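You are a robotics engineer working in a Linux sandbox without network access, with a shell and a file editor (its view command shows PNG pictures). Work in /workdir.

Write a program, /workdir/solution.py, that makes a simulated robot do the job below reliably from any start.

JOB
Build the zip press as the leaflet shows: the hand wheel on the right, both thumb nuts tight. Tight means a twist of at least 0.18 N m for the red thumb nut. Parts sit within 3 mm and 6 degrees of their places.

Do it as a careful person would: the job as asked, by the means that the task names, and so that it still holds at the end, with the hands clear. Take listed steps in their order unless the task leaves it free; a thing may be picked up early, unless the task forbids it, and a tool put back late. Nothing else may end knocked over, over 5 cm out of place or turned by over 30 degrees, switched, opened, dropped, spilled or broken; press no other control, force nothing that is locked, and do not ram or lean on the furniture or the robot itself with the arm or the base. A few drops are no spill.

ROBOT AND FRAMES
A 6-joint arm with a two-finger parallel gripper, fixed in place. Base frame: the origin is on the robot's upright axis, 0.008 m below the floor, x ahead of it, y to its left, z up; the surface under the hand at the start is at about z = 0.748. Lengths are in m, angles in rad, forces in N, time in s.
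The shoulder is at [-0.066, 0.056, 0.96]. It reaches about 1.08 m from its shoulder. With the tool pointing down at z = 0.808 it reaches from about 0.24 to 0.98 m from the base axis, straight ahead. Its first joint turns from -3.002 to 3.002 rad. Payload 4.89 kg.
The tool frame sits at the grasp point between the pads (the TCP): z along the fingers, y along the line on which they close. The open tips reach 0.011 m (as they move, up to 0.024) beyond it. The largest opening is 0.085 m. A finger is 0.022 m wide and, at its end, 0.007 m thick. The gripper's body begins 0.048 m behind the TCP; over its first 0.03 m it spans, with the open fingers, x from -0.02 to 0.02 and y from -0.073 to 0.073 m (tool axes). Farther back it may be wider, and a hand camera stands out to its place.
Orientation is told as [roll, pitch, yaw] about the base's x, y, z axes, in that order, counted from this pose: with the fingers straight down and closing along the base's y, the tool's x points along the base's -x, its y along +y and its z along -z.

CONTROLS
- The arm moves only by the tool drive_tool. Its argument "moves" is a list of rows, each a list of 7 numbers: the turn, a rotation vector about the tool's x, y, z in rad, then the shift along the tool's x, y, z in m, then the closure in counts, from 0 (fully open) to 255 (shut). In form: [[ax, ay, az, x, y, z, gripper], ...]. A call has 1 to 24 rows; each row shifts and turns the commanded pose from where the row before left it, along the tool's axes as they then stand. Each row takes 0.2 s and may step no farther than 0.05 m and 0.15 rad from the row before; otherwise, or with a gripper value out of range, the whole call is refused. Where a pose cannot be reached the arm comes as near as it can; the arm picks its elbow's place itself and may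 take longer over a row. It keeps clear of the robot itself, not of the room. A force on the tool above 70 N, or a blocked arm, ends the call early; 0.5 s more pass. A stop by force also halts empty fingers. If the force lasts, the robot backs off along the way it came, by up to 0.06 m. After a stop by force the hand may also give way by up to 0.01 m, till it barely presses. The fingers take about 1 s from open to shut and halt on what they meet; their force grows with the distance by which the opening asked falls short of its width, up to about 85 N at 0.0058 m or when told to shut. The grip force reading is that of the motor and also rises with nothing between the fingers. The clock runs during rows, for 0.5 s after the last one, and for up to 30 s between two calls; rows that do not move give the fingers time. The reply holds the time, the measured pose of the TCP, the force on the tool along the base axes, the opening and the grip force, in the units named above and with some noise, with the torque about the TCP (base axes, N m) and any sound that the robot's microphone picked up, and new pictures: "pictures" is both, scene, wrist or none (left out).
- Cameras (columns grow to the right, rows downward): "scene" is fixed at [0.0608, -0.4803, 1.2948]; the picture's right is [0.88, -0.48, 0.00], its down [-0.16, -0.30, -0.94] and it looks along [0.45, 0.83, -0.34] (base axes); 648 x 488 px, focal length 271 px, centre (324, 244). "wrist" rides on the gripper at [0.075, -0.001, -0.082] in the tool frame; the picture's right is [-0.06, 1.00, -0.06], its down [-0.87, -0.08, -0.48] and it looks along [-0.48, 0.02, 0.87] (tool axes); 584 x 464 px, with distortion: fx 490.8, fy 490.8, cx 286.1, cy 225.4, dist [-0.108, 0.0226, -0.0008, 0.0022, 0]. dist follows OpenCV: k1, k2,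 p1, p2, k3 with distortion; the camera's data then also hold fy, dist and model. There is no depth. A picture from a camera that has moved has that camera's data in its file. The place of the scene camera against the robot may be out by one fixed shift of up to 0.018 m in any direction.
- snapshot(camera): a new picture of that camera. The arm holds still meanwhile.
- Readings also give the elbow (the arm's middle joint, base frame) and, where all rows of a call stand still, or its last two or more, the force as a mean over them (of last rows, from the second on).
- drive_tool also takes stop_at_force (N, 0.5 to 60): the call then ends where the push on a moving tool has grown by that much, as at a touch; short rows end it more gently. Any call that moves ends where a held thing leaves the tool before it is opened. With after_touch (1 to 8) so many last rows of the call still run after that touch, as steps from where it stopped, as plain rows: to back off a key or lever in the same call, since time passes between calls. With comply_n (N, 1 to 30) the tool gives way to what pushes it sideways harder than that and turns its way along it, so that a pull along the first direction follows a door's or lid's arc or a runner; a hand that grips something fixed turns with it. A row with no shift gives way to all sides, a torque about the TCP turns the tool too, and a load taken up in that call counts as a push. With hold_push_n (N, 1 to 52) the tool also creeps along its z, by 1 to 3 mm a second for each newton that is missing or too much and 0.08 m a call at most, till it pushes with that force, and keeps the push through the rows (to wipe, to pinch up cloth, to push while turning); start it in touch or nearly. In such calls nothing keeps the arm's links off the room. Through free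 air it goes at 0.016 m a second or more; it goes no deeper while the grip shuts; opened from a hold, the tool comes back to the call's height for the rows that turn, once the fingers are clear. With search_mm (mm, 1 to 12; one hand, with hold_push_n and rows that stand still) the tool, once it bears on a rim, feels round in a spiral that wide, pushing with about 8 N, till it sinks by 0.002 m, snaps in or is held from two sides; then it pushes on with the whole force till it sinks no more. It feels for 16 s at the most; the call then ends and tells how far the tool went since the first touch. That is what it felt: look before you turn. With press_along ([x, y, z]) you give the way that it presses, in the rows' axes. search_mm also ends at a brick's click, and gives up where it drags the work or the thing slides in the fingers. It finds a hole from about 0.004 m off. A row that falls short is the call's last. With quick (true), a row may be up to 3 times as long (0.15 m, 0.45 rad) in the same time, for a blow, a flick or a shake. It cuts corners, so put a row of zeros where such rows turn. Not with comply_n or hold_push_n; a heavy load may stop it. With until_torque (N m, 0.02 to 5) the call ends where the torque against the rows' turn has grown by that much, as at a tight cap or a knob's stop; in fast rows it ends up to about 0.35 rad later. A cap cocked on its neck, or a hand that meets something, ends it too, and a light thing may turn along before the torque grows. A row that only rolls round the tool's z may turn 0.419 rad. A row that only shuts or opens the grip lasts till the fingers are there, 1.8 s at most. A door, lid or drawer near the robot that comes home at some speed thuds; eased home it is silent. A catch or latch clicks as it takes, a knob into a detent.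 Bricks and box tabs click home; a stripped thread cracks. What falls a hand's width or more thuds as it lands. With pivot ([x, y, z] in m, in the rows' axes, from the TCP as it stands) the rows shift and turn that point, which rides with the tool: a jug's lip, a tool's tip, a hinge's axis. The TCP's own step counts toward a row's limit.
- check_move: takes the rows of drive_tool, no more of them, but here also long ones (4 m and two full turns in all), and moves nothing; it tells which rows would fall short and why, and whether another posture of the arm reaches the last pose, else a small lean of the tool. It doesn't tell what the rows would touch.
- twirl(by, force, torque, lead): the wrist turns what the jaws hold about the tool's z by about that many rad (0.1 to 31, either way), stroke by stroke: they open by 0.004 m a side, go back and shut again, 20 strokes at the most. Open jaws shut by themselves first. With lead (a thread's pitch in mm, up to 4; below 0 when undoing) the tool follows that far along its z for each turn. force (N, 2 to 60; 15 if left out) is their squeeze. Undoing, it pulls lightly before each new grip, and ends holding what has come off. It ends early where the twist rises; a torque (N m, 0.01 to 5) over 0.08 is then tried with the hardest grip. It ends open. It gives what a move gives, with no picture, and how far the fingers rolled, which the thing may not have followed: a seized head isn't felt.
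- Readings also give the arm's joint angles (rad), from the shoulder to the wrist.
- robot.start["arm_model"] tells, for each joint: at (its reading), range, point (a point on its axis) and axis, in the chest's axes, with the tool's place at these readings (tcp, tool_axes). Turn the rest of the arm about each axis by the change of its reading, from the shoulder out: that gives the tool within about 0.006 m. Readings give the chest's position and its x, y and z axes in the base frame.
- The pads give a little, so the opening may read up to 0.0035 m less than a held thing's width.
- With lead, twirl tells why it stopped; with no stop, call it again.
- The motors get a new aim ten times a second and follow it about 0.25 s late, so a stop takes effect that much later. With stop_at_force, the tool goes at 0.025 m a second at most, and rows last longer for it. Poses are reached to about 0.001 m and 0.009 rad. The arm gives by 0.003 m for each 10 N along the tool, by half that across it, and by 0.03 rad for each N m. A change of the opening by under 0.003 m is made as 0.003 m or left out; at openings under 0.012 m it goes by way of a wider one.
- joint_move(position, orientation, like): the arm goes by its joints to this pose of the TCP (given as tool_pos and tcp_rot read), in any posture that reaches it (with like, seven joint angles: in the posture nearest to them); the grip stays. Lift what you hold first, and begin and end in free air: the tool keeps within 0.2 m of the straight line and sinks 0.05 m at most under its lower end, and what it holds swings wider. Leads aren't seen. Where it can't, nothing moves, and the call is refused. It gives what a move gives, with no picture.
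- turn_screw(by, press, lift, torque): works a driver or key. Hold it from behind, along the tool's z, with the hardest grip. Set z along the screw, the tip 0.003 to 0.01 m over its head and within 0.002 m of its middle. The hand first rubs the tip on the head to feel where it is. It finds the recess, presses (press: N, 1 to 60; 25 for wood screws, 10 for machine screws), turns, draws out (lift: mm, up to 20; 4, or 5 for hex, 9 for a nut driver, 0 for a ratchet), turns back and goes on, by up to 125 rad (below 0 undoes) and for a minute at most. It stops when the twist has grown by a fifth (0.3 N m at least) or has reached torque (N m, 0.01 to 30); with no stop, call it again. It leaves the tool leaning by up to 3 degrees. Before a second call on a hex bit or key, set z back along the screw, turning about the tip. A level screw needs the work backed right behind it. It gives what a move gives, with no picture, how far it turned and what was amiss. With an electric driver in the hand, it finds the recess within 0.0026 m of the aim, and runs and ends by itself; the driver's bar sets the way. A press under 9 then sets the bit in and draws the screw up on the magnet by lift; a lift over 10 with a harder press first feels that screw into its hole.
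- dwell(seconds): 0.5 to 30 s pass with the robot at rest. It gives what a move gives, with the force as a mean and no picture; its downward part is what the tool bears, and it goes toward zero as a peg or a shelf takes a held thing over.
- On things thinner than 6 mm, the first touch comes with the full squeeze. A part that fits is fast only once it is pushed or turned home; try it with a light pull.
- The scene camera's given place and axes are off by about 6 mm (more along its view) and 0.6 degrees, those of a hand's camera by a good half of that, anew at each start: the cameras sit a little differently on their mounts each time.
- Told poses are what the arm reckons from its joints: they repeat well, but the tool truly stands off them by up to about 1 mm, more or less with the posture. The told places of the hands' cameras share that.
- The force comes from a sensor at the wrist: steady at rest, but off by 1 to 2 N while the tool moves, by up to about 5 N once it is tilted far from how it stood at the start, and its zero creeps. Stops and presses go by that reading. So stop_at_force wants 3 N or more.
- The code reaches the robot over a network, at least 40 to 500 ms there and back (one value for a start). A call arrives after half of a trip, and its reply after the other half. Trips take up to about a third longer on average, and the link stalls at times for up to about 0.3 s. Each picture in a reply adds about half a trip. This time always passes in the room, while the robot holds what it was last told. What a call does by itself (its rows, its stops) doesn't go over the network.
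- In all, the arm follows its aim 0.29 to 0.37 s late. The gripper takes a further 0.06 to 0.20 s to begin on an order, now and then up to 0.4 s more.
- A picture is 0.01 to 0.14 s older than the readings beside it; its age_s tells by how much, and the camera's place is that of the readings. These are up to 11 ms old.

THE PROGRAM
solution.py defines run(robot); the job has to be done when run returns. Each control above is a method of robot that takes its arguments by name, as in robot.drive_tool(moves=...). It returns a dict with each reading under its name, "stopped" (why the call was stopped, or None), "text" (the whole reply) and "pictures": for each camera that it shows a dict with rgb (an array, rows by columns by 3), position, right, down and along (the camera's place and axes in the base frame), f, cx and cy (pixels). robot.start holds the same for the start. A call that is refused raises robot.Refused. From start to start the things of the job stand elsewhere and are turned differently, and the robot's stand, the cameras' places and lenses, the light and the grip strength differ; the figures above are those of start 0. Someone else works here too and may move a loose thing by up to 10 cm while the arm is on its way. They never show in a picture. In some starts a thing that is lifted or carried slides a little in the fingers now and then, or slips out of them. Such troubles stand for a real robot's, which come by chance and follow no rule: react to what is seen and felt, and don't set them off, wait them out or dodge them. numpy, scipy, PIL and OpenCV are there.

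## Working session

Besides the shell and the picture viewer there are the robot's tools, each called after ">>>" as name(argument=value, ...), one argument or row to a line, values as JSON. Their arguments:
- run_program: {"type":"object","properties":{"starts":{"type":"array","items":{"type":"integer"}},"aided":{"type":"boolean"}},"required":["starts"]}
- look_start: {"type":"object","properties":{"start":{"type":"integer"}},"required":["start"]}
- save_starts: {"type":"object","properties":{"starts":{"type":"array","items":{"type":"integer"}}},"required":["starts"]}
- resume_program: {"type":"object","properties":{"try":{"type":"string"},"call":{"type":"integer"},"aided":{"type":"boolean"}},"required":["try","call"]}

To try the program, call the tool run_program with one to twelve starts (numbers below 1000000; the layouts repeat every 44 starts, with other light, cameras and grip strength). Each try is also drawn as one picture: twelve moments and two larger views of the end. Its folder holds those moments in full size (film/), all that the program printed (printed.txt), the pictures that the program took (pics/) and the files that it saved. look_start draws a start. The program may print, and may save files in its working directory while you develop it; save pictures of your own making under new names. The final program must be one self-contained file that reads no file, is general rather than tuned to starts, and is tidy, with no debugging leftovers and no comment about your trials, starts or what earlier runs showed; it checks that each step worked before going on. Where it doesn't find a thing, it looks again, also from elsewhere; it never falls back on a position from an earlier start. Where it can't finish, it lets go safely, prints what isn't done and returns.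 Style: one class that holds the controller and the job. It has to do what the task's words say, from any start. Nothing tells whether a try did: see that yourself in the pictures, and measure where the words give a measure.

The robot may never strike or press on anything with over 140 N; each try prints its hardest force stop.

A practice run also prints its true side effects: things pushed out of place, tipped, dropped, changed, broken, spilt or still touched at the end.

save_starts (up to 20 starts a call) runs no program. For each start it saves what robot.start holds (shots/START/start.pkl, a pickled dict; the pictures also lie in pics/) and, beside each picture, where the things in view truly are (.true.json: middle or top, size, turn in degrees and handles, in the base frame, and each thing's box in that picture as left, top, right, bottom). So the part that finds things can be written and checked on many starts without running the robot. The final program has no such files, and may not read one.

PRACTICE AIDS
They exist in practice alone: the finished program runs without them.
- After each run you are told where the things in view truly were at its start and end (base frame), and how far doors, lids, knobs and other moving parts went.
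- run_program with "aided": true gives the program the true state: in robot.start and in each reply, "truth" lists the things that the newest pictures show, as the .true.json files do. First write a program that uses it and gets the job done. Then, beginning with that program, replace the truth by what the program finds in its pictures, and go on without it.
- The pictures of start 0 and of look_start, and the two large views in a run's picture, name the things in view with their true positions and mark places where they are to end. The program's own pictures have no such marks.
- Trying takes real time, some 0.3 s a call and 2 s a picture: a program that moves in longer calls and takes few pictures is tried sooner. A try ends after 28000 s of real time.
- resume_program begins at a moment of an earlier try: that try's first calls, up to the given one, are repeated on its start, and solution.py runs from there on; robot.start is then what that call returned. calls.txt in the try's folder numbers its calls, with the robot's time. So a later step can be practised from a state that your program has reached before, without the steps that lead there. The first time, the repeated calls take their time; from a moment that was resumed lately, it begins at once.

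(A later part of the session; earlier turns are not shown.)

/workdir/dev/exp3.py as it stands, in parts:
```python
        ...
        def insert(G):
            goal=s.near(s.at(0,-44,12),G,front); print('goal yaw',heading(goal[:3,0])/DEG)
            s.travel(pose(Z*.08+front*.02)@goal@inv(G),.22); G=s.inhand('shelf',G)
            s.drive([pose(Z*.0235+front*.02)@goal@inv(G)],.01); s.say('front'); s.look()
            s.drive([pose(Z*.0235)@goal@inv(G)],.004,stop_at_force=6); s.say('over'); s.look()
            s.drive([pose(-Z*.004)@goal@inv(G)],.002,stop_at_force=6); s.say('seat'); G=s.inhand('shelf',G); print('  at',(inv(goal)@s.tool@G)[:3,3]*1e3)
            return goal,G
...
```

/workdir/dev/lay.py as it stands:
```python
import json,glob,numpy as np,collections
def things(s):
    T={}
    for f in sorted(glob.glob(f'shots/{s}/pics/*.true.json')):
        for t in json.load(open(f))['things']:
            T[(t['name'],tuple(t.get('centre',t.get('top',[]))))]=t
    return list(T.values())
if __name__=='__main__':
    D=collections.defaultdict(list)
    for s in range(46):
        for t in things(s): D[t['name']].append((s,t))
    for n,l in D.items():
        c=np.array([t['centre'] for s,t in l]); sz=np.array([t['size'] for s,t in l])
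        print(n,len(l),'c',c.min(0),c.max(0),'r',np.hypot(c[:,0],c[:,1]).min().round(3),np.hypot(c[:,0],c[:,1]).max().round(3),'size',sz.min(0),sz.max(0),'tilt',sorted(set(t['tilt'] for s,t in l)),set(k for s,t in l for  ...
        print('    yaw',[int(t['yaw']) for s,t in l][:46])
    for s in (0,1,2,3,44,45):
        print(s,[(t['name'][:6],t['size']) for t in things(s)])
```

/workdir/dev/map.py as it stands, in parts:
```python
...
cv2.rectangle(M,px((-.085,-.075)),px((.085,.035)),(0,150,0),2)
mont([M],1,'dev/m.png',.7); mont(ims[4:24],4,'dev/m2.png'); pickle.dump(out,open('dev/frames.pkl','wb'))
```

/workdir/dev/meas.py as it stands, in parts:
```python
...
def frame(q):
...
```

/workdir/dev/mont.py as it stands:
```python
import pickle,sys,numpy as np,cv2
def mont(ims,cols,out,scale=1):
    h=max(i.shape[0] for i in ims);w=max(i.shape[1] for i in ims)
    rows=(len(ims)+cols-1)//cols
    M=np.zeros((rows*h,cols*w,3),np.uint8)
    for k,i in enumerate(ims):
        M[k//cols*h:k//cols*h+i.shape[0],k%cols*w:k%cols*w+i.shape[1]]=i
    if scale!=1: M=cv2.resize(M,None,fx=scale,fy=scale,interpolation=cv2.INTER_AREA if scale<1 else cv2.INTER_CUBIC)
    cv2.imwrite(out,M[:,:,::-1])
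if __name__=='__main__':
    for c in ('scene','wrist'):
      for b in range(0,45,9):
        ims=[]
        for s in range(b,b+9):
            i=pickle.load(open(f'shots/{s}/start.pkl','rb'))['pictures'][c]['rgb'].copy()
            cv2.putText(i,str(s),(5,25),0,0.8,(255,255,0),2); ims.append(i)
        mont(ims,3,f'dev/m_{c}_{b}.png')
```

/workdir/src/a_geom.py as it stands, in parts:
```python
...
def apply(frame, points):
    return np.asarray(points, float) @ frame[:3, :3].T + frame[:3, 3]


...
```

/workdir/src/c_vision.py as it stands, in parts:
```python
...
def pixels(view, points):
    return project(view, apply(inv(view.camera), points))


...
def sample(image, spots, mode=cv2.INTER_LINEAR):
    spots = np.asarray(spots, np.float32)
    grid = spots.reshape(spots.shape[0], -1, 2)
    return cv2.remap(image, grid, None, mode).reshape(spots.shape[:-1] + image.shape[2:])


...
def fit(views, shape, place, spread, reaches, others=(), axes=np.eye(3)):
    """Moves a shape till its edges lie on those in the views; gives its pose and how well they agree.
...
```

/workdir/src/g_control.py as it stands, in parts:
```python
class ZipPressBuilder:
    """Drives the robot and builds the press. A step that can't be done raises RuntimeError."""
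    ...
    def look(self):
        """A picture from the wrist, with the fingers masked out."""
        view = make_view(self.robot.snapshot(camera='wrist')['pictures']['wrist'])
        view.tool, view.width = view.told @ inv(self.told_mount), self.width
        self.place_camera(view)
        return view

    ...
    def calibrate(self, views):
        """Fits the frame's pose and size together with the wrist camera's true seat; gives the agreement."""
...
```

View /workdir/dev/m.png

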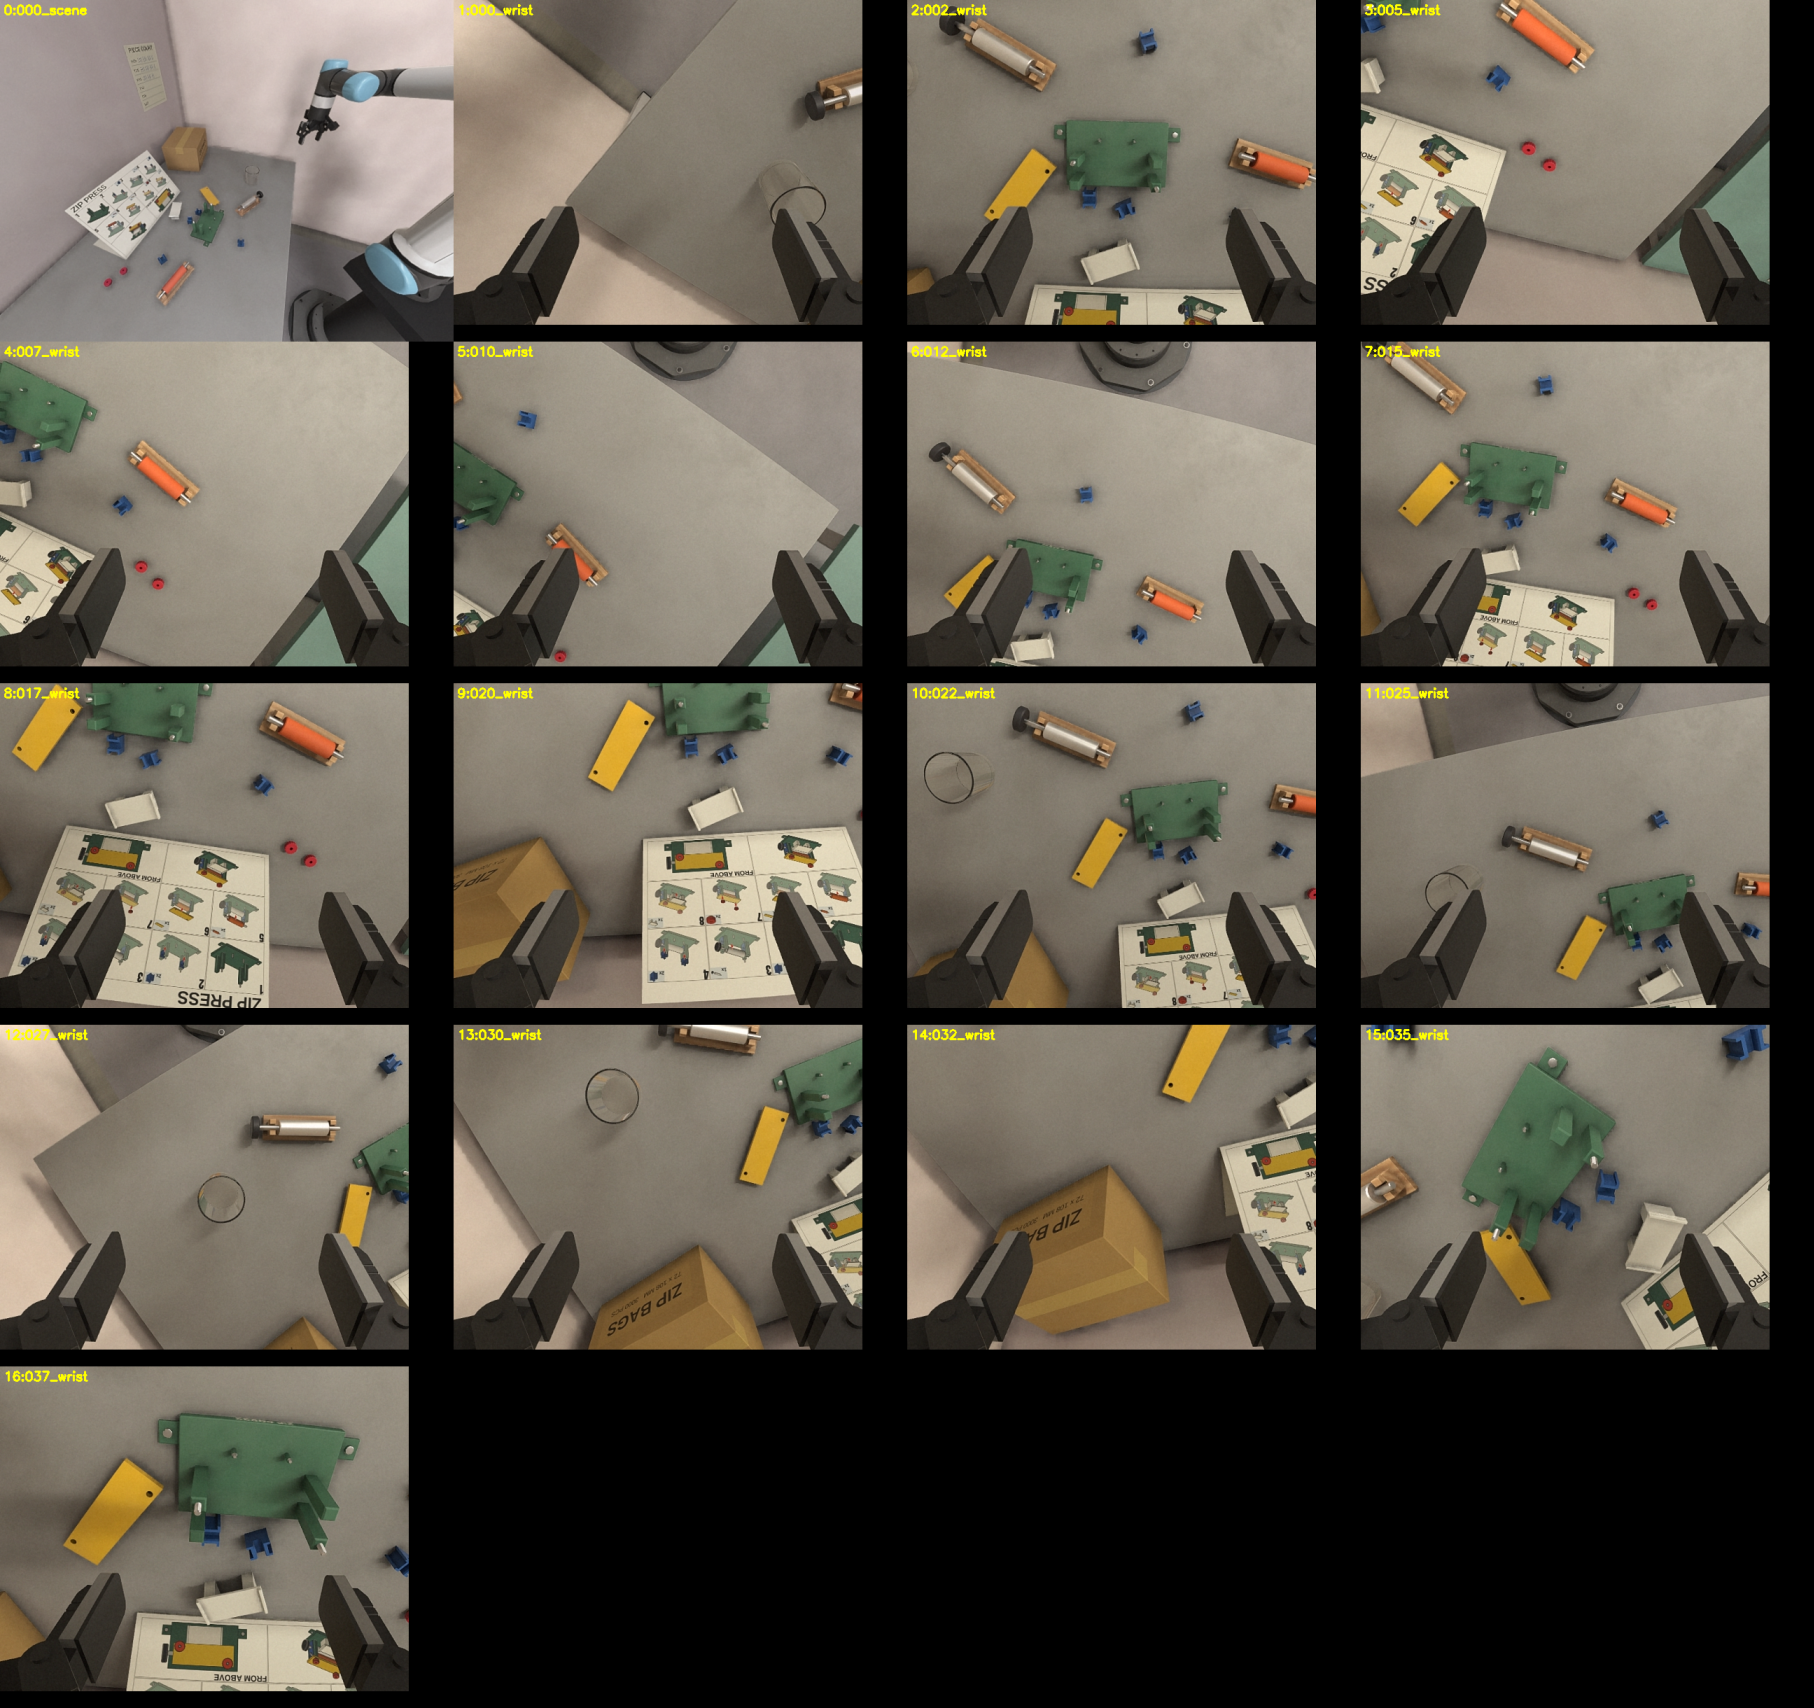

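>>> run_program(
  starts=[1,2,7,9,12,14,15,17,19,20,27,36],
)

```text
start 1: the program ran to its end; ended at 45 s after 34 calls; force stops 0; side effects: none; picture: runs/012_start1/film.png
truly, at the start (base frame, m): blue bearing block middle [0.384, 0.407, 0.745], turned 72.0 degrees; blue bearing block middle [0.545, 0.769, 0.745], turned 160.0 degrees; blue bearing block middle [0.325, 0.849, 0.745], turned 51.0 degrees; blue bearing block middle [0.241, 0.789, 0.745], turned 95.0 degrees; silver drive roller middle [0.777, 0.275, 0.76], turned -54.0 degrees; orange rubber roller middle [0.416, 0.611, 0.76], turned -79.0 degrees; yellow bridge plate middle [0.503, 0.194, 0.74], turned -36.0 degrees; white feed shelf middle [0.706, 0.431, 0.751], turned 78.0 degrees; red thumb nut middle [0.519, 0.702, 0.738], turned -174.0 degrees; tumbler middle [0.245, 0.497, 0.777], turned -89.0 degrees; wooden roller rest middle [0.417, 0.611, 0.747], turned -79.0 degrees
truly, at the end (base frame, m): blue bearing block middle [0.384, 0.407, 0.745], turned 72.0 degrees; blue bearing block middle [0.545, 0.769, 0.745], turned 160.0 degrees; blue bearing block middle [0.325, 0.849, 0.745], turned 51.0 degrees; blue bearing block middle [0.241, 0.789, 0.745], turned 95.0 degrees; silver drive roller middle [0.777, 0.275, 0.76], turned -54.0 degrees; orange rubber roller middle [0.416, 0.611, 0.76], turned -79.0 degrees; yellow bridge plate middle [0.503, 0.194, 0.74], turned -36.0 degrees; white feed shelf middle [0.706, 0.431, 0.751], turned 78.0 degrees; red thumb nut middle [0.519, 0.702, 0.738], turned -174.0 degrees; red thumb nut middle [0.434, 0.832, 0.738], turned -94.0 degrees; wooden roller rest middle [0.417, 0.611, 0.747], turned -79.0 degrees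; wooden roller rest middle [0.768, 0.285, 0.747], turned -54.0 degrees; tumbler middle [0.245, 0.497, 0.777], turned -89.0 degrees; leaflet middle [0.804, 0.662, 0.858], turned -56.0 degrees
[80, 60, 70, 80, 80, 70, 60, 60, 70, 80, 80, 70, 60]

start 2: the program ran to its end; ended at 45 s after 34 calls; force stops 0; side effects: none; picture: runs/012_start2/film.png
truly, at the start (base frame, m): blue bearing block middle [0.679, 0.292, 0.759], turned 45.0 degrees; blue bearing block middle [0.394, 0.36, 0.759], turned 4.0 degrees; blue bearing block middle [0.424, 0.463, 0.759], turned 116.0 degrees; blue bearing block middle [0.287, 0.627, 0.759], turned 117.0 degrees; silver drive roller middle [0.784, 0.141, 0.775], turned -35.0 degrees; orange rubber roller middle [0.332, 0.531, 0.775], turned -18.0 degrees; yellow bridge plate middle [0.831, 0.259, 0.754], turned -93.0 degrees; white feed shelf middle [0.654, 0.449, 0.766], turned 17.0 degrees; red thumb nut middle [0.536, 0.492, 0.753], turned -16.0 degrees; red thumb nut middle [0.488, 0.609, 0.753], turned 96.0 degrees; wooden roller rest middle [0.772, 0.148, 0.761], turned -35.0 degrees
truly, at the end (base frame, m): blue bearing block middle [0.679, 0.292, 0.759], turned 45.0 degrees; blue bearing block middle [0.394, 0.36, 0.759], turned 4.0 degrees; blue bearing block middle [0.424, 0.463, 0.759], turned 116.0 degrees; blue bearing block middle [0.287, 0.627, 0.759], turned 117.0 degrees; silver drive roller middle [0.784, 0.141, 0.775], turned -35.0 degrees; orange rubber roller middle [0.332, 0.531, 0.775], turned -18.0 degrees; yellow bridge plate middle [0.831, 0.259, 0.754], turned -93.0 degrees; white feed shelf middle [0.654, 0.449, 0.766], turned 17.0 degrees; red thumb nut middle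 [0.536, 0.492, 0.753], turned -16.0 degrees; red thumb nut middle [0.488, 0.609, 0.753], turned 96.0 degrees; wooden roller rest middle [0.772, 0.148, 0.761], turned -35.0 degrees; wooden roller rest middle [0.332, 0.531, 0.761], turned -18.0 degrees; leaflet middle [0.793, 0.581, 0.868], turned -45.0 degrees
[80, 70, 80, 80, 80, 80, 70, 70, 80, 80, 80, 70, 60]

start 7: the program ran to its end; ended at 47 s after 34 calls; force stops 0; side effects: none; picture: runs/012_start7/film.png
truly, at the start (base frame, m): blue bearing block middle [0.403, 0.444, 0.765], turned -151.0 degrees; blue bearing block middle [0.496, 0.511, 0.765], turned 155.0 degrees; blue bearing block middle [0.335, 0.597, 0.765], turned -40.0 degrees; blue bearing block middle [0.664, 0.575, 0.765], turned -176.0 degrees; silver drive roller middle [0.619, 0.124, 0.78], turned -12.0 degrees; orange rubber roller middle [0.418, 0.6, 0.78], turned -64.0 degrees; yellow bridge plate middle [0.864, 0.331, 0.759], turned 126.0 degrees; white feed shelf middle [0.564, 0.558, 0.771], turned 44.0 degrees; red thumb nut middle [0.454, 0.697, 0.758], turned -75.0 degrees; red thumb nut middle [0.296, 0.704, 0.758], turned 8.0 degrees; tumbler middle [0.23, 0.41, 0.796], turned 37.0 degrees; wooden roller rest middle [0.419, 0.6, 0.767], turned -64.0 degrees
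truly, at the end (base frame, m): blue bearing block middle [0.403, 0.444, 0.765], turned -151.0 degrees; blue bearing block middle [0.496, 0.511, 0.765], turned 155.0 degrees; blue bearing block middle [0.335, 0.597, 0.765], turned -40.0 degrees; blue bearing block middle [0.664, 0.575, 0.765], turned -176.0 degrees; orange rubber roller middle [0.418, 0.6, 0.78], turned -64.0 degrees; yellow bridge plate middle [0.864, 0.331, 0.759], turned 126.0 degrees; white feed shelf middle [0.564, 0.558, 0.771], turned 44.0 degrees; red thumb nut middle [0.454, 0.697, 0.758], turned -75.0 degrees; red thumb nut middle [0.296, 0.704, 0.758], turned 8.0 degrees; wooden roller rest middle [0.605, 0.126, 0.767], turned -12.0 degrees; wooden roller rest middle [0.419, 0.6, 0.767], turned -64.0 degrees; tumbler middle [0.23, 0.41, 0.796], turned 37.0 degrees
[80, 60, 70, 80, 80, 80, 60, 60, 80, 80, 80, 70, 60]

start 9: the program ran to its end; ended at 61 s after 34 calls; force stops 0; side effects: none; picture: runs/012_start9/film.png
truly, at the start (base frame, m): blue bearing block middle [0.41, 0.455, 0.761], turned 13.0 degrees; blue bearing block middle [0.665, 0.476, 0.761], turned -99.0 degrees; blue bearing block middle [0.618, 0.53, 0.761], turned -22.0 degrees; blue bearing block middle [0.491, 0.662, 0.761], turned -56.0 degrees; silver drive roller middle [0.806, 0.1, 0.777], turned -48.0 degrees; orange rubber roller middle [0.455, 0.579, 0.777], turned -52.0 degrees; yellow bridge plate middle [0.798, 0.323, 0.756], turned 80.0 degrees; white feed shelf middle [0.967, 0.213, 0.767], turned 58.0 degrees; red thumb nut middle [0.626, 0.601, 0.754], turned -45.0 degrees; red thumb nut middle [0.573, 0.736, 0.754], turned 97.0 degrees; tumbler middle [0.351,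 0.276, 0.792], turned -121.0 degrees; wooden roller rest middle [0.798, 0.11, 0.763], turned -48.0 degrees
truly, at the end (base frame, m): blue bearing block middle [0.41, 0.455, 0.761], turned 13.0 degrees; blue bearing block middle [0.665, 0.476, 0.761], turned -99.0 degrees; blue bearing block middle [0.618, 0.53, 0.761], turned -22.0 degrees; blue bearing block middle [0.491, 0.662, 0.761], turned -56.0 degrees; silver drive roller middle [0.806, 0.1, 0.777], turned -48.0 degrees; orange rubber roller middle [0.455, 0.579, 0.777], turned -52.0 degrees; yellow bridge plate middle [0.798, 0.323, 0.756], turned 80.0 degrees; white feed shelf middle [0.967, 0.213, 0.767], turned 58.0 degrees; red thumb nut middle [0.626, 0.601, 0.754], turned -45.0 degrees; red thumb nut middle [0.573, 0.736, 0.754], turned 97.0 degrees; tumbler middle [0.351, 0.276, 0.792], turned -121.0 degrees; wooden roller rest middle [0.798, 0.11, 0.763], turned -48.0 degrees; wooden roller rest middle [0.455, 0.58, 0.763], turned -52.0 degrees; leaflet middle [0.92, 0.563, 0.871], turned -34.0 degrees
[80, 60, 70, 80, 80, 80, 60, 60, 70, 80, 80, 70, 50]

start 12: the program ran to its end; ended at 44 s after 34 calls; force stops 0; side effects: none; picture: runs/012_start12/film.png
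truly, at the start (base frame, m): blue bearing block middle [0.232, 0.735, 0.762], turned 21.0 degrees; blue bearing block middle [0.149, 0.568, 0.762], turned 84.0 degrees; blue bearing block middle [0.447, 0.617, 0.762], turned -170.0 degrees; blue bearing block middle [0.097, 0.747, 0.762], turned 113.0 degrees; silver drive roller middle [0.651, 0.35, 0.778], turned -41.0 degrees; orange rubber roller middle [0.266, 0.591, 0.778], turned -50.0 degrees; yellow bridge plate middle [0.522, 0.288, 0.757], turned 124.0 degrees; white feed shelf middle [0.591, 0.559, 0.769], turned 22.0 degrees; red thumb nut middle [0.285, 0.724, 0.756], turned -128.0 degrees; red thumb nut middle [0.513, 0.834, 0.756], turned -69.0 degrees; wooden roller rest middle [0.266, 0.592, 0.764], turned -50.0 degrees; wooden roller rest middle [0.64, 0.359, 0.764], turned -41.0 degrees
truly, at the end (base frame, m): blue bearing block middle [0.232, 0.735, 0.762], turned 21.0 degrees; blue bearing block middle [0.149, 0.568, 0.762], turned 84.0 degrees; blue bearing block middle [0.447, 0.617, 0.762], turned -170.0 degrees; blue bearing block middle [0.097, 0.747, 0.762], turned 113.0 degrees; silver drive roller middle [0.651, 0.35, 0.778], turned -41.0 degrees; orange rubber roller middle [0.266, 0.591, 0.778], turned -50.0 degrees; yellow bridge plate middle [0.522, 0.288, 0.757], turned 124.0 degrees; white feed shelf middle [0.591, 0.559, 0.769], turned 22.0 degrees; red thumb nut middle [0.285, 0.724, 0.756], turned -128.0 degrees; red thumb nut middle [0.513, 0.834, 0.756], turned -69.0 degrees; wooden roller rest middle [0.64, 0.359, 0.764], turned -41.0 degrees; wooden roller rest middle [0.266, 0.592, 0.764], turned -50.0 degrees; leaflet middle [0.714, 0.697, 0.871], turned -51.0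 degrees; tumbler middle [0.648, 0.1, 0.794], turned 18.0 degrees
[80, 60, 70, 80, 80, 80, 60, 60, 80, 80, 80, 70, 60]

start 14: the program ran to its end; ended at 40 s after 32 calls; force stops 0; side effects: none; picture: runs/012_start14/film.png
truly, at the start (base frame, m): blue bearing block middle [0.582, 0.332, 0.749], turned -129.0 degrees; blue bearing block middle [0.491, 0.597, 0.749], turned 39.0 degrees; blue bearing block middle [0.536, 0.465, 0.749], turned 67.0 degrees; blue bearing block middle [0.677, 0.73, 0.749], turned 66.0 degrees; silver drive roller middle [0.859, 0.166, 0.764], turned -83.0 degrees; orange rubber roller middle [0.582, 0.618, 0.764], turned -60.0 degrees; yellow bridge plate middle [0.809, 0.46, 0.744], turned -83.0 degrees; white feed shelf middle [0.948, 0.313, 0.755], turned -111.0 degrees; red thumb nut middle [0.701, 0.515, 0.743], turned 120.0 degrees; red thumb nut middle [0.654, 0.679, 0.743], turned 99.0 degrees
truly, at the end (base frame, m): blue bearing block middle [0.582, 0.332, 0.749], turned -129.0 degrees; blue bearing block middle [0.491, 0.597, 0.749], turned 39.0 degrees; blue bearing block middle [0.536, 0.465, 0.749], turned 67.0 degrees; blue bearing block middle [0.677, 0.73, 0.749], turned 66.0 degrees; silver drive roller middle [0.859, 0.166, 0.764], turned -83.0 degrees; orange rubber roller middle [0.582, 0.618, 0.764], turned -60.0 degrees; yellow bridge plate middle [0.809, 0.46, 0.744], turned -83.0 degrees; white feed shelf middle [0.948, 0.313, 0.755], turned -111.0 degrees; red thumb nut middle [0.701, 0.515, 0.743], turned 120.0 degrees; red thumb nut middle [0.654, 0.679, 0.743], turned 99.0 degrees; tumbler middle [0.601, 0.146, 0.781], turned 29.0 degrees; wooden roller rest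 middle [0.857, 0.179, 0.751], turned -83.0 degrees; wooden roller rest middle [0.583, 0.618, 0.751], turned -60.0 degrees; leaflet middle [0.989, 0.59, 0.876], turned -51.0 degrees
[80, 60, 70, 80, 80, 70, 60, 60, 70, 80, 70, 60, 50]

start 15: the program ran to its end; ended at 43 s after 34 calls; force stops 0; side effects: none; picture: runs/012_start15/film.png
truly, at the start (base frame, m): blue bearing block middle [0.638, 0.611, 0.758], turned 33.0 degrees; blue bearing block middle [0.106, 0.756, 0.758], turned 40.0 degrees; blue bearing block middle [0.315, 0.509, 0.758], turned 167.0 degrees; blue bearing block middle [0.005, 0.595, 0.758], turned -130.0 degrees; silver drive roller middle [0.676, 0.427, 0.773], turned -8.0 degrees; orange rubber roller middle [0.392, 0.661, 0.773], turned -10.0 degrees; yellow bridge plate middle [0.498, 0.279, 0.753], turned 89.0 degrees; white feed shelf middle [0.432, 0.296, 0.764], turned 90.0 degrees; red thumb nut middle [0.203, 0.745, 0.752], turned -132.0 degrees; red thumb nut middle [0.248, 0.75, 0.752], turned 30.0 degrees; wooden roller rest middle [0.663, 0.43, 0.76], turned -8.0 degrees; wooden roller rest middle [0.392, 0.662, 0.76], turned -10.0 degrees
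truly, at the end (base frame, m): blue bearing block middle [0.638, 0.611, 0.758], turned 33.0 degrees; blue bearing block middle [0.106, 0.756, 0.758], turned 40.0 degrees; blue bearing block middle [0.315, 0.509, 0.758], turned 167.0 degrees; blue bearing block middle [0.005, 0.595, 0.758], turned -130.0 degrees; silver drive roller middle [0.676, 0.427, 0.773], turned -8.0 degrees; orange rubber roller middle [0.392, 0.661, 0.773], turned -10.0 degrees; yellow bridge plate middle [0.498, 0.279, 0.753], turned 89.0 degrees; white feed shelf middle [0.432, 0.296, 0.764], turned 90.0 degrees; red thumb nut middle [0.203, 0.745, 0.752], turned -132.0 degrees; red thumb nut middle [0.248, 0.75, 0.752], turned 30.0 degrees; wooden roller rest middle [0.663, 0.43, 0.76], turned -8.0 degrees; wooden roller rest middle [0.392, 0.662, 0.76], turned -10.0 degrees; leaflet middle [0.716, 0.745, 0.869], turned -35.0 degrees
[80, 60, 70, 80, 80, 80, 60, 60, 80, 80, 80, 70, 60]

start 17: the program ran to its end; ended at 48 s after 34 calls; force stops 0; side effects: none; picture: runs/012_start17/film.png
truly, at the start (base frame, m): blue bearing block middle [0.546, -0.13, 0.758], turned 138.0 degrees; blue bearing block middle [0.865, 0.144, 0.758], turned -78.0 degrees; blue bearing block middle [0.625, 0.142, 0.758], turned 3.0 degrees; blue bearing block middle [0.701, 0.074, 0.758], turned -9.0 degrees; silver drive roller middle [0.763, -0.504, 0.774], turned -66.0 degrees; orange rubber roller middle [0.772, 0.081, 0.774], turned -115.0 degrees; yellow bridge plate middle [0.788, -0.267, 0.752], turned -91.0 degrees; white feed shelf middle [0.583, -0.328, 0.764], turned -87.0 degrees; red thumb nut middle [0.66, -0.016, 0.75], turned -61.0 degrees; tumbler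 middle [0.509, 0.043, 0.788], turned 113.0 degrees; wooden roller rest middle [0.773, 0.08, 0.76], turned -115.0 degrees
truly, at the end (base frame, m): blue bearing block middle [0.546, -0.13, 0.758], turned 138.0 degrees; blue bearing block middle [0.865, 0.144, 0.758], turned -78.0 degrees; blue bearing block middle [0.625, 0.142, 0.758], turned 3.0 degrees; blue bearing block middle [0.701, 0.074, 0.758], turned -9.0 degrees; silver drive roller middle [0.763, -0.504, 0.774], turned -66.0 degrees; orange rubber roller middle [0.772, 0.081, 0.774], turned -115.0 degrees; yellow bridge plate middle [0.788, -0.267, 0.752], turned -91.0 degrees; white feed shelf middle [0.583, -0.328, 0.764], turned -87.0 degrees; red thumb nut middle [0.66, -0.016, 0.75], turned -61.0 degrees; tumbler middle [0.509, 0.043, 0.788], turned 113.0 degrees; leaflet middle [0.953, -0.232, 0.88], turned -89.0 degrees; wooden roller rest middle [0.773, 0.08, 0.76], turned -115.0 degrees; wooden roller rest middle [0.756, -0.491, 0.76], turned -66.0 degrees
[80, 60, 80, 80, 80, 80, 70, 60, 80, 80, 80, 70, 60]

start 19: the program ran to its end; ended at 47 s after 34 calls; force stops 0; side effects: none; picture: runs/012_start19/film.png
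truly, at the start (base frame, m): blue bearing block middle [0.493, 0.322, 0.765], turned 107.0 degrees; blue bearing block middle [0.764, 0.494, 0.765], turned -68.0 degrees; blue bearing block middle [0.394, 0.581, 0.765], turned 139.0 degrees; blue bearing block middle [0.497, 0.371, 0.765], turned -48.0 degrees; silver drive roller middle [0.765, 0.251, 0.781], turned -53.0 degrees; orange rubber roller middle [0.487, 0.674, 0.781], turned 0.0 degrees; yellow bridge plate middle [0.899, 0.367, 0.76], turned -66.0 degrees; white feed shelf middle [0.669, 0.58, 0.771], turned 121.0 degrees; red thumb nut middle [0.478, 0.514, 0.758], turned -177.0 degrees; red thumb nut middle [0.628, 0.691, 0.758], turned 33.0 degrees; wooden roller rest middle [0.487, 0.675, 0.767], turned 0.0 degrees
truly, at the end (base frame, m): blue bearing block middle [0.493, 0.322, 0.765], turned 107.0 degrees; blue bearing block middle [0.764, 0.494, 0.765], turned -68.0 degrees; blue bearing block middle [0.394, 0.581, 0.765], turned 139.0 degrees; blue bearing block middle [0.497, 0.371, 0.765], turned -48.0 degrees; silver drive roller middle [0.765, 0.251, 0.781], turned -53.0 degrees; orange rubber roller middle [0.487, 0.674, 0.781], turned 0.0 degrees; yellow bridge plate middle [0.899, 0.367, 0.76], turned -66.0 degrees; white feed shelf middle [0.669, 0.58, 0.771], turned 121.0 degrees; red thumb nut middle [0.478, 0.514, 0.758], turned -177.0 degrees; red thumb nut middle [0.628, 0.691, 0.758], turned 33.0 degrees; wooden roller rest middle [0.756, 0.261, 0.767], turned -53.0 degrees; tumbler middle [0.654, 0.083, 0.796], turned 76.0 degrees; wooden roller rest middle [0.487, 0.675, 0.767], turned 0.0 degrees; leaflet middle [0.851, 0.697, 0.882], turned -44.0 degrees
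[80, 60, 70, 80, 80, 70, 60, 60, 70, 80, 80, 60, 50]

start 20: the program ran to its end; ended at 47 s after 34 calls; force stops 0; side effects: none; picture: runs/012_start20/film.png
truly, at the start (base frame, m): blue bearing block middle [0.68, 0.388, 0.763], turned -43.0 degrees; blue bearing block middle [0.506, 0.495, 0.763], turned 144.0 degrees; blue bearing block middle [0.766, 0.456, 0.763], turned 123.0 degrees; blue bearing block middle [0.721, 0.424, 0.763], turned -48.0 degrees; silver drive roller middle [0.846, 0.079, 0.778], turned -50.0 degrees; orange rubber roller middle [0.424, 0.439, 0.778], turned -43.0 degrees; yellow bridge plate middle [0.751, 0.277, 0.758], turned 109.0 degrees; white feed shelf middle [0.54, 0.226, 0.769], turned -142.0 degrees; red thumb nut middle [0.674, 0.547, 0.756], turned 11.0 degrees; red thumb nut middle [0.597, 0.53, 0.756], turned -33.0 degrees
truly, at the end (base frame, m): blue bearing block middle [0.68, 0.388, 0.763], turned -43.0 degrees; blue bearing block middle [0.506, 0.495, 0.763], turned 144.0 degrees; blue bearing block middle [0.766, 0.456, 0.763], turned 123.0 degrees; blue bearing block middle [0.721, 0.424, 0.763], turned -48.0 degrees; silver drive roller middle [0.846, 0.079, 0.778], turned -50.0 degrees; orange rubber roller middle [0.424, 0.439, 0.778], turned -43.0 degrees; yellow bridge plate middle [0.751, 0.277, 0.758], turned 109.0 degrees; white feed shelf middle [0.54, 0.226, 0.769], turned -142.0 degrees; red thumb nut middle [0.674, 0.547, 0.756], turned 11.0 degrees; red thumb nut middle [0.597, 0.53, 0.756], turned -33.0 degrees; wooden roller rest middle [0.425, 0.44, 0.765], turned -43.0 degrees; wooden roller rest middle [0.838, 0.089, 0.765], turned -50.0 degrees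; leaflet middle [0.944, 0.483, 0.877], turned -47.0 degrees
[80, 60, 80, 80, 80, 80, 60, 60, 80, 80, 80, 70, 60]

start 27: the program ran to its end; ended at 45 s after 34 calls; force stops 0; side effects: none; picture: runs/012_start27/film.png
truly, at the start (base frame, m): blue bearing block middle [0.498, 0.693, 0.758], turned -55.0 degrees; blue bearing block middle [0.316, 0.475, 0.758], turned 106.0 degrees; blue bearing block middle [0.456, 0.933, 0.758], turned 121.0 degrees; blue bearing block middle [0.366, 0.433, 0.758], turned -7.0 degrees; silver drive roller middle [0.759, 0.343, 0.774], turned -30.0 degrees; orange rubber roller middle [0.362, 0.678, 0.774], turned -15.0 degrees; yellow bridge plate middle [0.74, 0.529, 0.753], turned -164.0 degrees; white feed shelf middle [0.616, 0.391, 0.765], turned -143.0 degrees; red thumb nut middle [0.467, 0.776, 0.751], turned 132.0 degrees; red thumb nut middle [0.477, 0.873, 0.751], turned 28.0 degrees; tumbler middle [0.363, 0.267, 0.789], turned -81.0 degrees
truly, at the end (base frame, m): blue bearing block middle [0.498, 0.693, 0.758], turned -55.0 degrees; blue bearing block middle [0.316, 0.475, 0.758], turned 106.0 degrees; blue bearing block middle [0.456, 0.933, 0.758], turned 121.0 degrees; blue bearing block middle [0.366, 0.433, 0.758], turned -7.0 degrees; silver drive roller middle [0.759, 0.343, 0.774], turned -30.0 degrees; orange rubber roller middle [0.362, 0.678, 0.774], turned -15.0 degrees; yellow bridge plate middle [0.74, 0.529, 0.753], turned -164.0 degrees; white feed shelf middle [0.616, 0.391, 0.765], turned -143.0 degrees; red thumb nut middle [0.467, 0.776, 0.751], turned 132.0 degrees; red thumb nut middle [0.477, 0.873, 0.751], turned 28.0 degrees; wooden roller rest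 middle [0.362, 0.679, 0.76], turned -15.0 degrees; tumbler middle [0.363, 0.267, 0.789], turned -81.0 degrees; wooden roller rest middle [0.747, 0.349, 0.76], turned -30.0 degrees; leaflet middle [0.766, 0.786, 0.871], turned -37.0 degrees
[80, 50, 70, 80, 80, 70, 60, 60, 70, 80, 80, 70, 50]

start 36: the program ran to its end; ended at 51 s after 32 calls; force stops 0; side effects: none; picture: runs/012_start36/film.png
truly, at the start (base frame, m): blue bearing block middle [0.283, 0.59, 0.757], turned -60.0 degrees; blue bearing block middle [0.449, 0.797, 0.757], turned -121.0 degrees; blue bearing block middle [0.375, 0.642, 0.757], turned -139.0 degrees; blue bearing block middle [0.608, 0.633, 0.757], turned -110.0 degrees; silver drive roller middle [0.695, 0.256, 0.772], turned -13.0 degrees; orange rubber roller middle [0.562, 0.741, 0.772], turned -49.0 degrees; yellow bridge plate middle [0.735, 0.555, 0.752], turned -120.0 degrees; white feed shelf middle [0.82, 0.379, 0.763], turned -19.0 degrees; red thumb nut middle [0.694, 0.735, 0.75], turned 126.0 degrees; red thumb nut middle [0.457, 0.845, 0.75], turned -168.0 degrees; tumbler middle [0.489, 0.287, 0.788], turned 36.0 degrees
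truly, at the end (base frame, m): blue bearing block middle [0.283, 0.59, 0.757], turned -60.0 degrees; blue bearing block middle [0.449, 0.797, 0.757], turned -121.0 degrees; blue bearing block middle [0.375, 0.642, 0.757], turned -139.0 degrees; blue bearing block middle [0.608, 0.633, 0.757], turned -110.0 degrees; silver drive roller middle [0.695, 0.256, 0.772], turned -13.0 degrees; orange rubber roller middle [0.562, 0.741, 0.772], turned -49.0 degrees; yellow bridge plate middle [0.735, 0.555, 0.752], turned -120.0 degrees; white feed shelf middle [0.82, 0.379, 0.763], turned -19.0 degrees; red thumb nut middle [0.694, 0.735, 0.75], turned 126.0 degrees; red thumb nut middle [0.457, 0.845, 0.75], turned -168.0 degrees; tumbler middle [0.489, 0.287, 0.788], turned 36.0 degrees; wooden roller rest middle [0.682, 0.258, 0.758], turned -13.0 degrees; wooden roller rest middle [0.562, 0.741, 0.758], turned -49.0 degrees; leaflet middle [0.885, 0.739, 0.873], turned -52.0 degrees
[80, 50, 60, 80, 80, 70, 60, 50, 70, 80, 80, 60, 50]
```

```bash
cd /workdir && cat >> dev/lib.py <<'E'
import json
from lay import things
LEAF={0:(0.664,0.733,0.877,-37),5:(0.995,-0.144,0.875,-92),34:(0.709,0.832,0.859,-42),8:(0.732,0.7,0.875,-40),1:(0.804,0.662,0.858,-56),2:(0.793,0.581,0.868,-45),9:(0.92,0.563,0.871,-34),12:(0.714,0.697,0.871,-51),14:(0.989,0.59,0.876,-51),15:(0.716,0.745,0.869,-35),17:(0.953,-0.232,0.88,-89),19:(0.851,0.697,0.882,-44),20:(0.944,0.483,0.877,-47),27:(0.766,0.786,0.871,-37),36:(0.885,0.739,0.873,-52)}
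SURV={int(d.split('start')[1]):d for d in sorted(glob.glob('/workdir/runs/01[12]_start*'))}
def pictures(d):
    out=[]
    for f in sorted(glob.glob(d+'/pics/*_wrist.png'),key=lambda f:int(os.path.basename(f).split('_')[0]))[1:]:
        p=json.load(open(f[:-3]+'json')); p['rgb']=cv2.imread(f)[:,:,::-1].copy(); out.append(p)
    return out
def start_of(s): return pickle.load(open(f'/workdir/shots/{s}/start.pkl','rb'))
def offline(s):
    b=ZipPressBuilder(Record(start=start_of(s))); V=[]
    for p in pictures(SURV[s]):
        b.robot.snapshot=lambda camera:{'pictures':{'wrist':p}}
        v=b.look(); v.rgb=p['rgb']; V.append(v)
    return b,V
E
cat > /tmp/b.py <<'E'
import sys; sys.path.insert(0,'dev')
from lib import *
import time
Fr=pickle.load(open('dev/frames.pkl','rb')); ims=[]; out={}
for s in sorted(SURV):
    b,V=offline(s); P,sc=Fr[s]; b.frame=P.copy(); b.frame[2,3]=.745
    b.frame,a=fit(V[:1],b.shapes['frame'],b.frame,[.02,.02,.01,0,0,.2],[20,16,12,8,5,3]); t=time.time()
    a1=b.calibrate(V[:13]); r1=(b.scale,b.table,b.mount_error[:3,3]*1e3); F1=b.frame.copy()
    a2=b.calibrate(V); print(s,round(a,2),round(a1,2),round(a2,2),'scale',round(sc,3),round(r1[0],4),round(b.scale,4),'table',P[2,3].round(4),round(r1[1],4),round(b.table,4),r1[2].round(1),(b.mount_error[:3,3]*1e3).round(1),((F1-b.frame)[:3,3]*1e3).round(1),round(time.time()-t,1))
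    out[s]=(b.frame,b.scale,b.mount_error)
    gx,gy=np.meshgrid(np.arange(-.55,.65,.002),np.arange(.5,-.36,-.002)); W=apply(b.frame,np.stack([gx,gy,0*gx+.01],-1))
    acc=0;n=0
    for v in V[:13]:
        px=pixels(v,W); w=sample(v.clear,px,cv2.INTER_NEAREST)[...,None].astype(float); acc=acc+sample(v.image,px)*w; n=n+w
    im=(acc/np.maximum(n,1)).astype(np.uint8); cv2.putText(im,str(s),(3,25),0,.9,(255,255,0),2); ims.append(im)
mont(ims,4,'dev/m.png',.8); pickle.dump(out,open('dev/cal.pkl','wb'))
E
python3 /tmp/b.py
```

```text
0 0.68 0.7 0.69 scale 0.989 0.989 0.9914 table 0.7469 0.7486 0.7478 [ 4.6 -4.4 -4.1] [ 3.4 -2.6 -3.9] [-1.8 -0.7  0.8] 2.5
1 0.36 0.73 0.72 scale 0.96 0.9668 0.9641 table 0.733 0.7288 0.7308 [ 2.5 -1.6 -4.1] [ 1.6 -3.2 -5.5] [ 0.4  1.8 -2. ] 2.9
2 0.15 0.22 0.25 scale 0.966 0.9555 0.9412 table 0.7454 0.7442 0.7405 [-4.   3.8  4. ] [ 0.3  4.9 14.1] [-0.6 -1.4  3.8] 3.0
5 0.23 0.67 0.66 scale 0.96 0.9603 0.9598 table 0.7438 0.7458 0.7462 [ 4.5 -0.7 -4. ] [ 4.3 -1.7 -4.4] [ 0.   0.3 -0.4] 3.3
7 0.29 0.27 0.26 scale 0.994 1.0179 1.0191 table 0.7589 0.7488 0.7491 [3.3 0.1 1.3] [5.9 2.  0.3] [-1.6 -2.7 -0.3] 2.8
8 0.32 0.28 0.25 scale 0.955 1.0259 1.0124 table 0.7296 0.7195 0.7262 [-9.8 14.8 22.2] [-10.5  17.1  10.1] [ 2.5 -1.1 -6.7] 2.7
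9 0.52 0.74 0.74 scale 0.977 0.9788 0.9797 table 0.7486 0.7471 0.7464 [ 2.4 -2.3 -3.8] [ 2.1 -2.  -3.4] [-1.  -0.3  0.7] 3.2
12 0.7 0.72 0.72 scale 0.972 0.9716 0.9718 table 0.7486 0.7486 0.7484 [-0.7  1.8 -0.6] [-2.3  1.5 -0.5] [-1.2  0.3  0.2] 3.0
14 0.69 0.68 0.69 scale 0.926 0.9283 0.9253 table 0.7323 0.7344 0.7359 [ 2.  -0.8  3. ] [ 3.  -3.   2.4] [ 1.8  0.  -1.5] 2.7
15 0.69 0.66 0.66 scale 0.932 0.9306 0.9344 table 0.7467 0.7484 0.7446 [ 3.6 -2.1  1.1] [ 2.6 -0.8  3.6] [-2.6 -2.   3.8] 2.9
17 0.06 0.1 0.11 scale 1.006 0.9767 0.941 table 0.7425 0.7124 0.7115 [-5.9 17.4  9.4] [-5.9 16.5 18.4] [-0.1 -1.8  0.9] 2.7
19 0.72 0.73 0.73 scale 1.006 1.0082 1.0085 table 0.7534 0.7509 0.7504 [-1.5  0.9  0.9] [-1.8  0.9  1. ] [-0.9  0.1  0.4] 2.9
20 0.67 0.62 0.7 scale 0.932 0.9376 0.9326 table 0.7463 0.749 0.7493 [-2.9  4.6 -1.9] [ 1.9  2.2 -0.5] [ 2.5 -2.6 -0.3] 2.7
27 0.69 0.7 0.69 scale 0.994 0.9958 0.9953 table 0.7486 0.7433 0.7437 [ 0.3 -2.5 -2.2] [-1.  -3.1 -2.5] [-0.6  0.6 -0.4] 2.6
34 0.71 0.72 0.73 scale 0.926 0.9288 0.9273 table 0.7346 0.7323 0.7343 [-1.4 -0.6  0.9] [-1.6 -2.5 -0.1] [ 0.2  1.  -2. ] 2.7
36 0.66 0.71 0.72 scale 0.949 0.9482 0.9484 table 0.7465 0.7434 0.743 [-1.6 -2.4  0.1] [-2.  -2.4  0.3] [-0.5 -0.2  0.3] 2.3
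```

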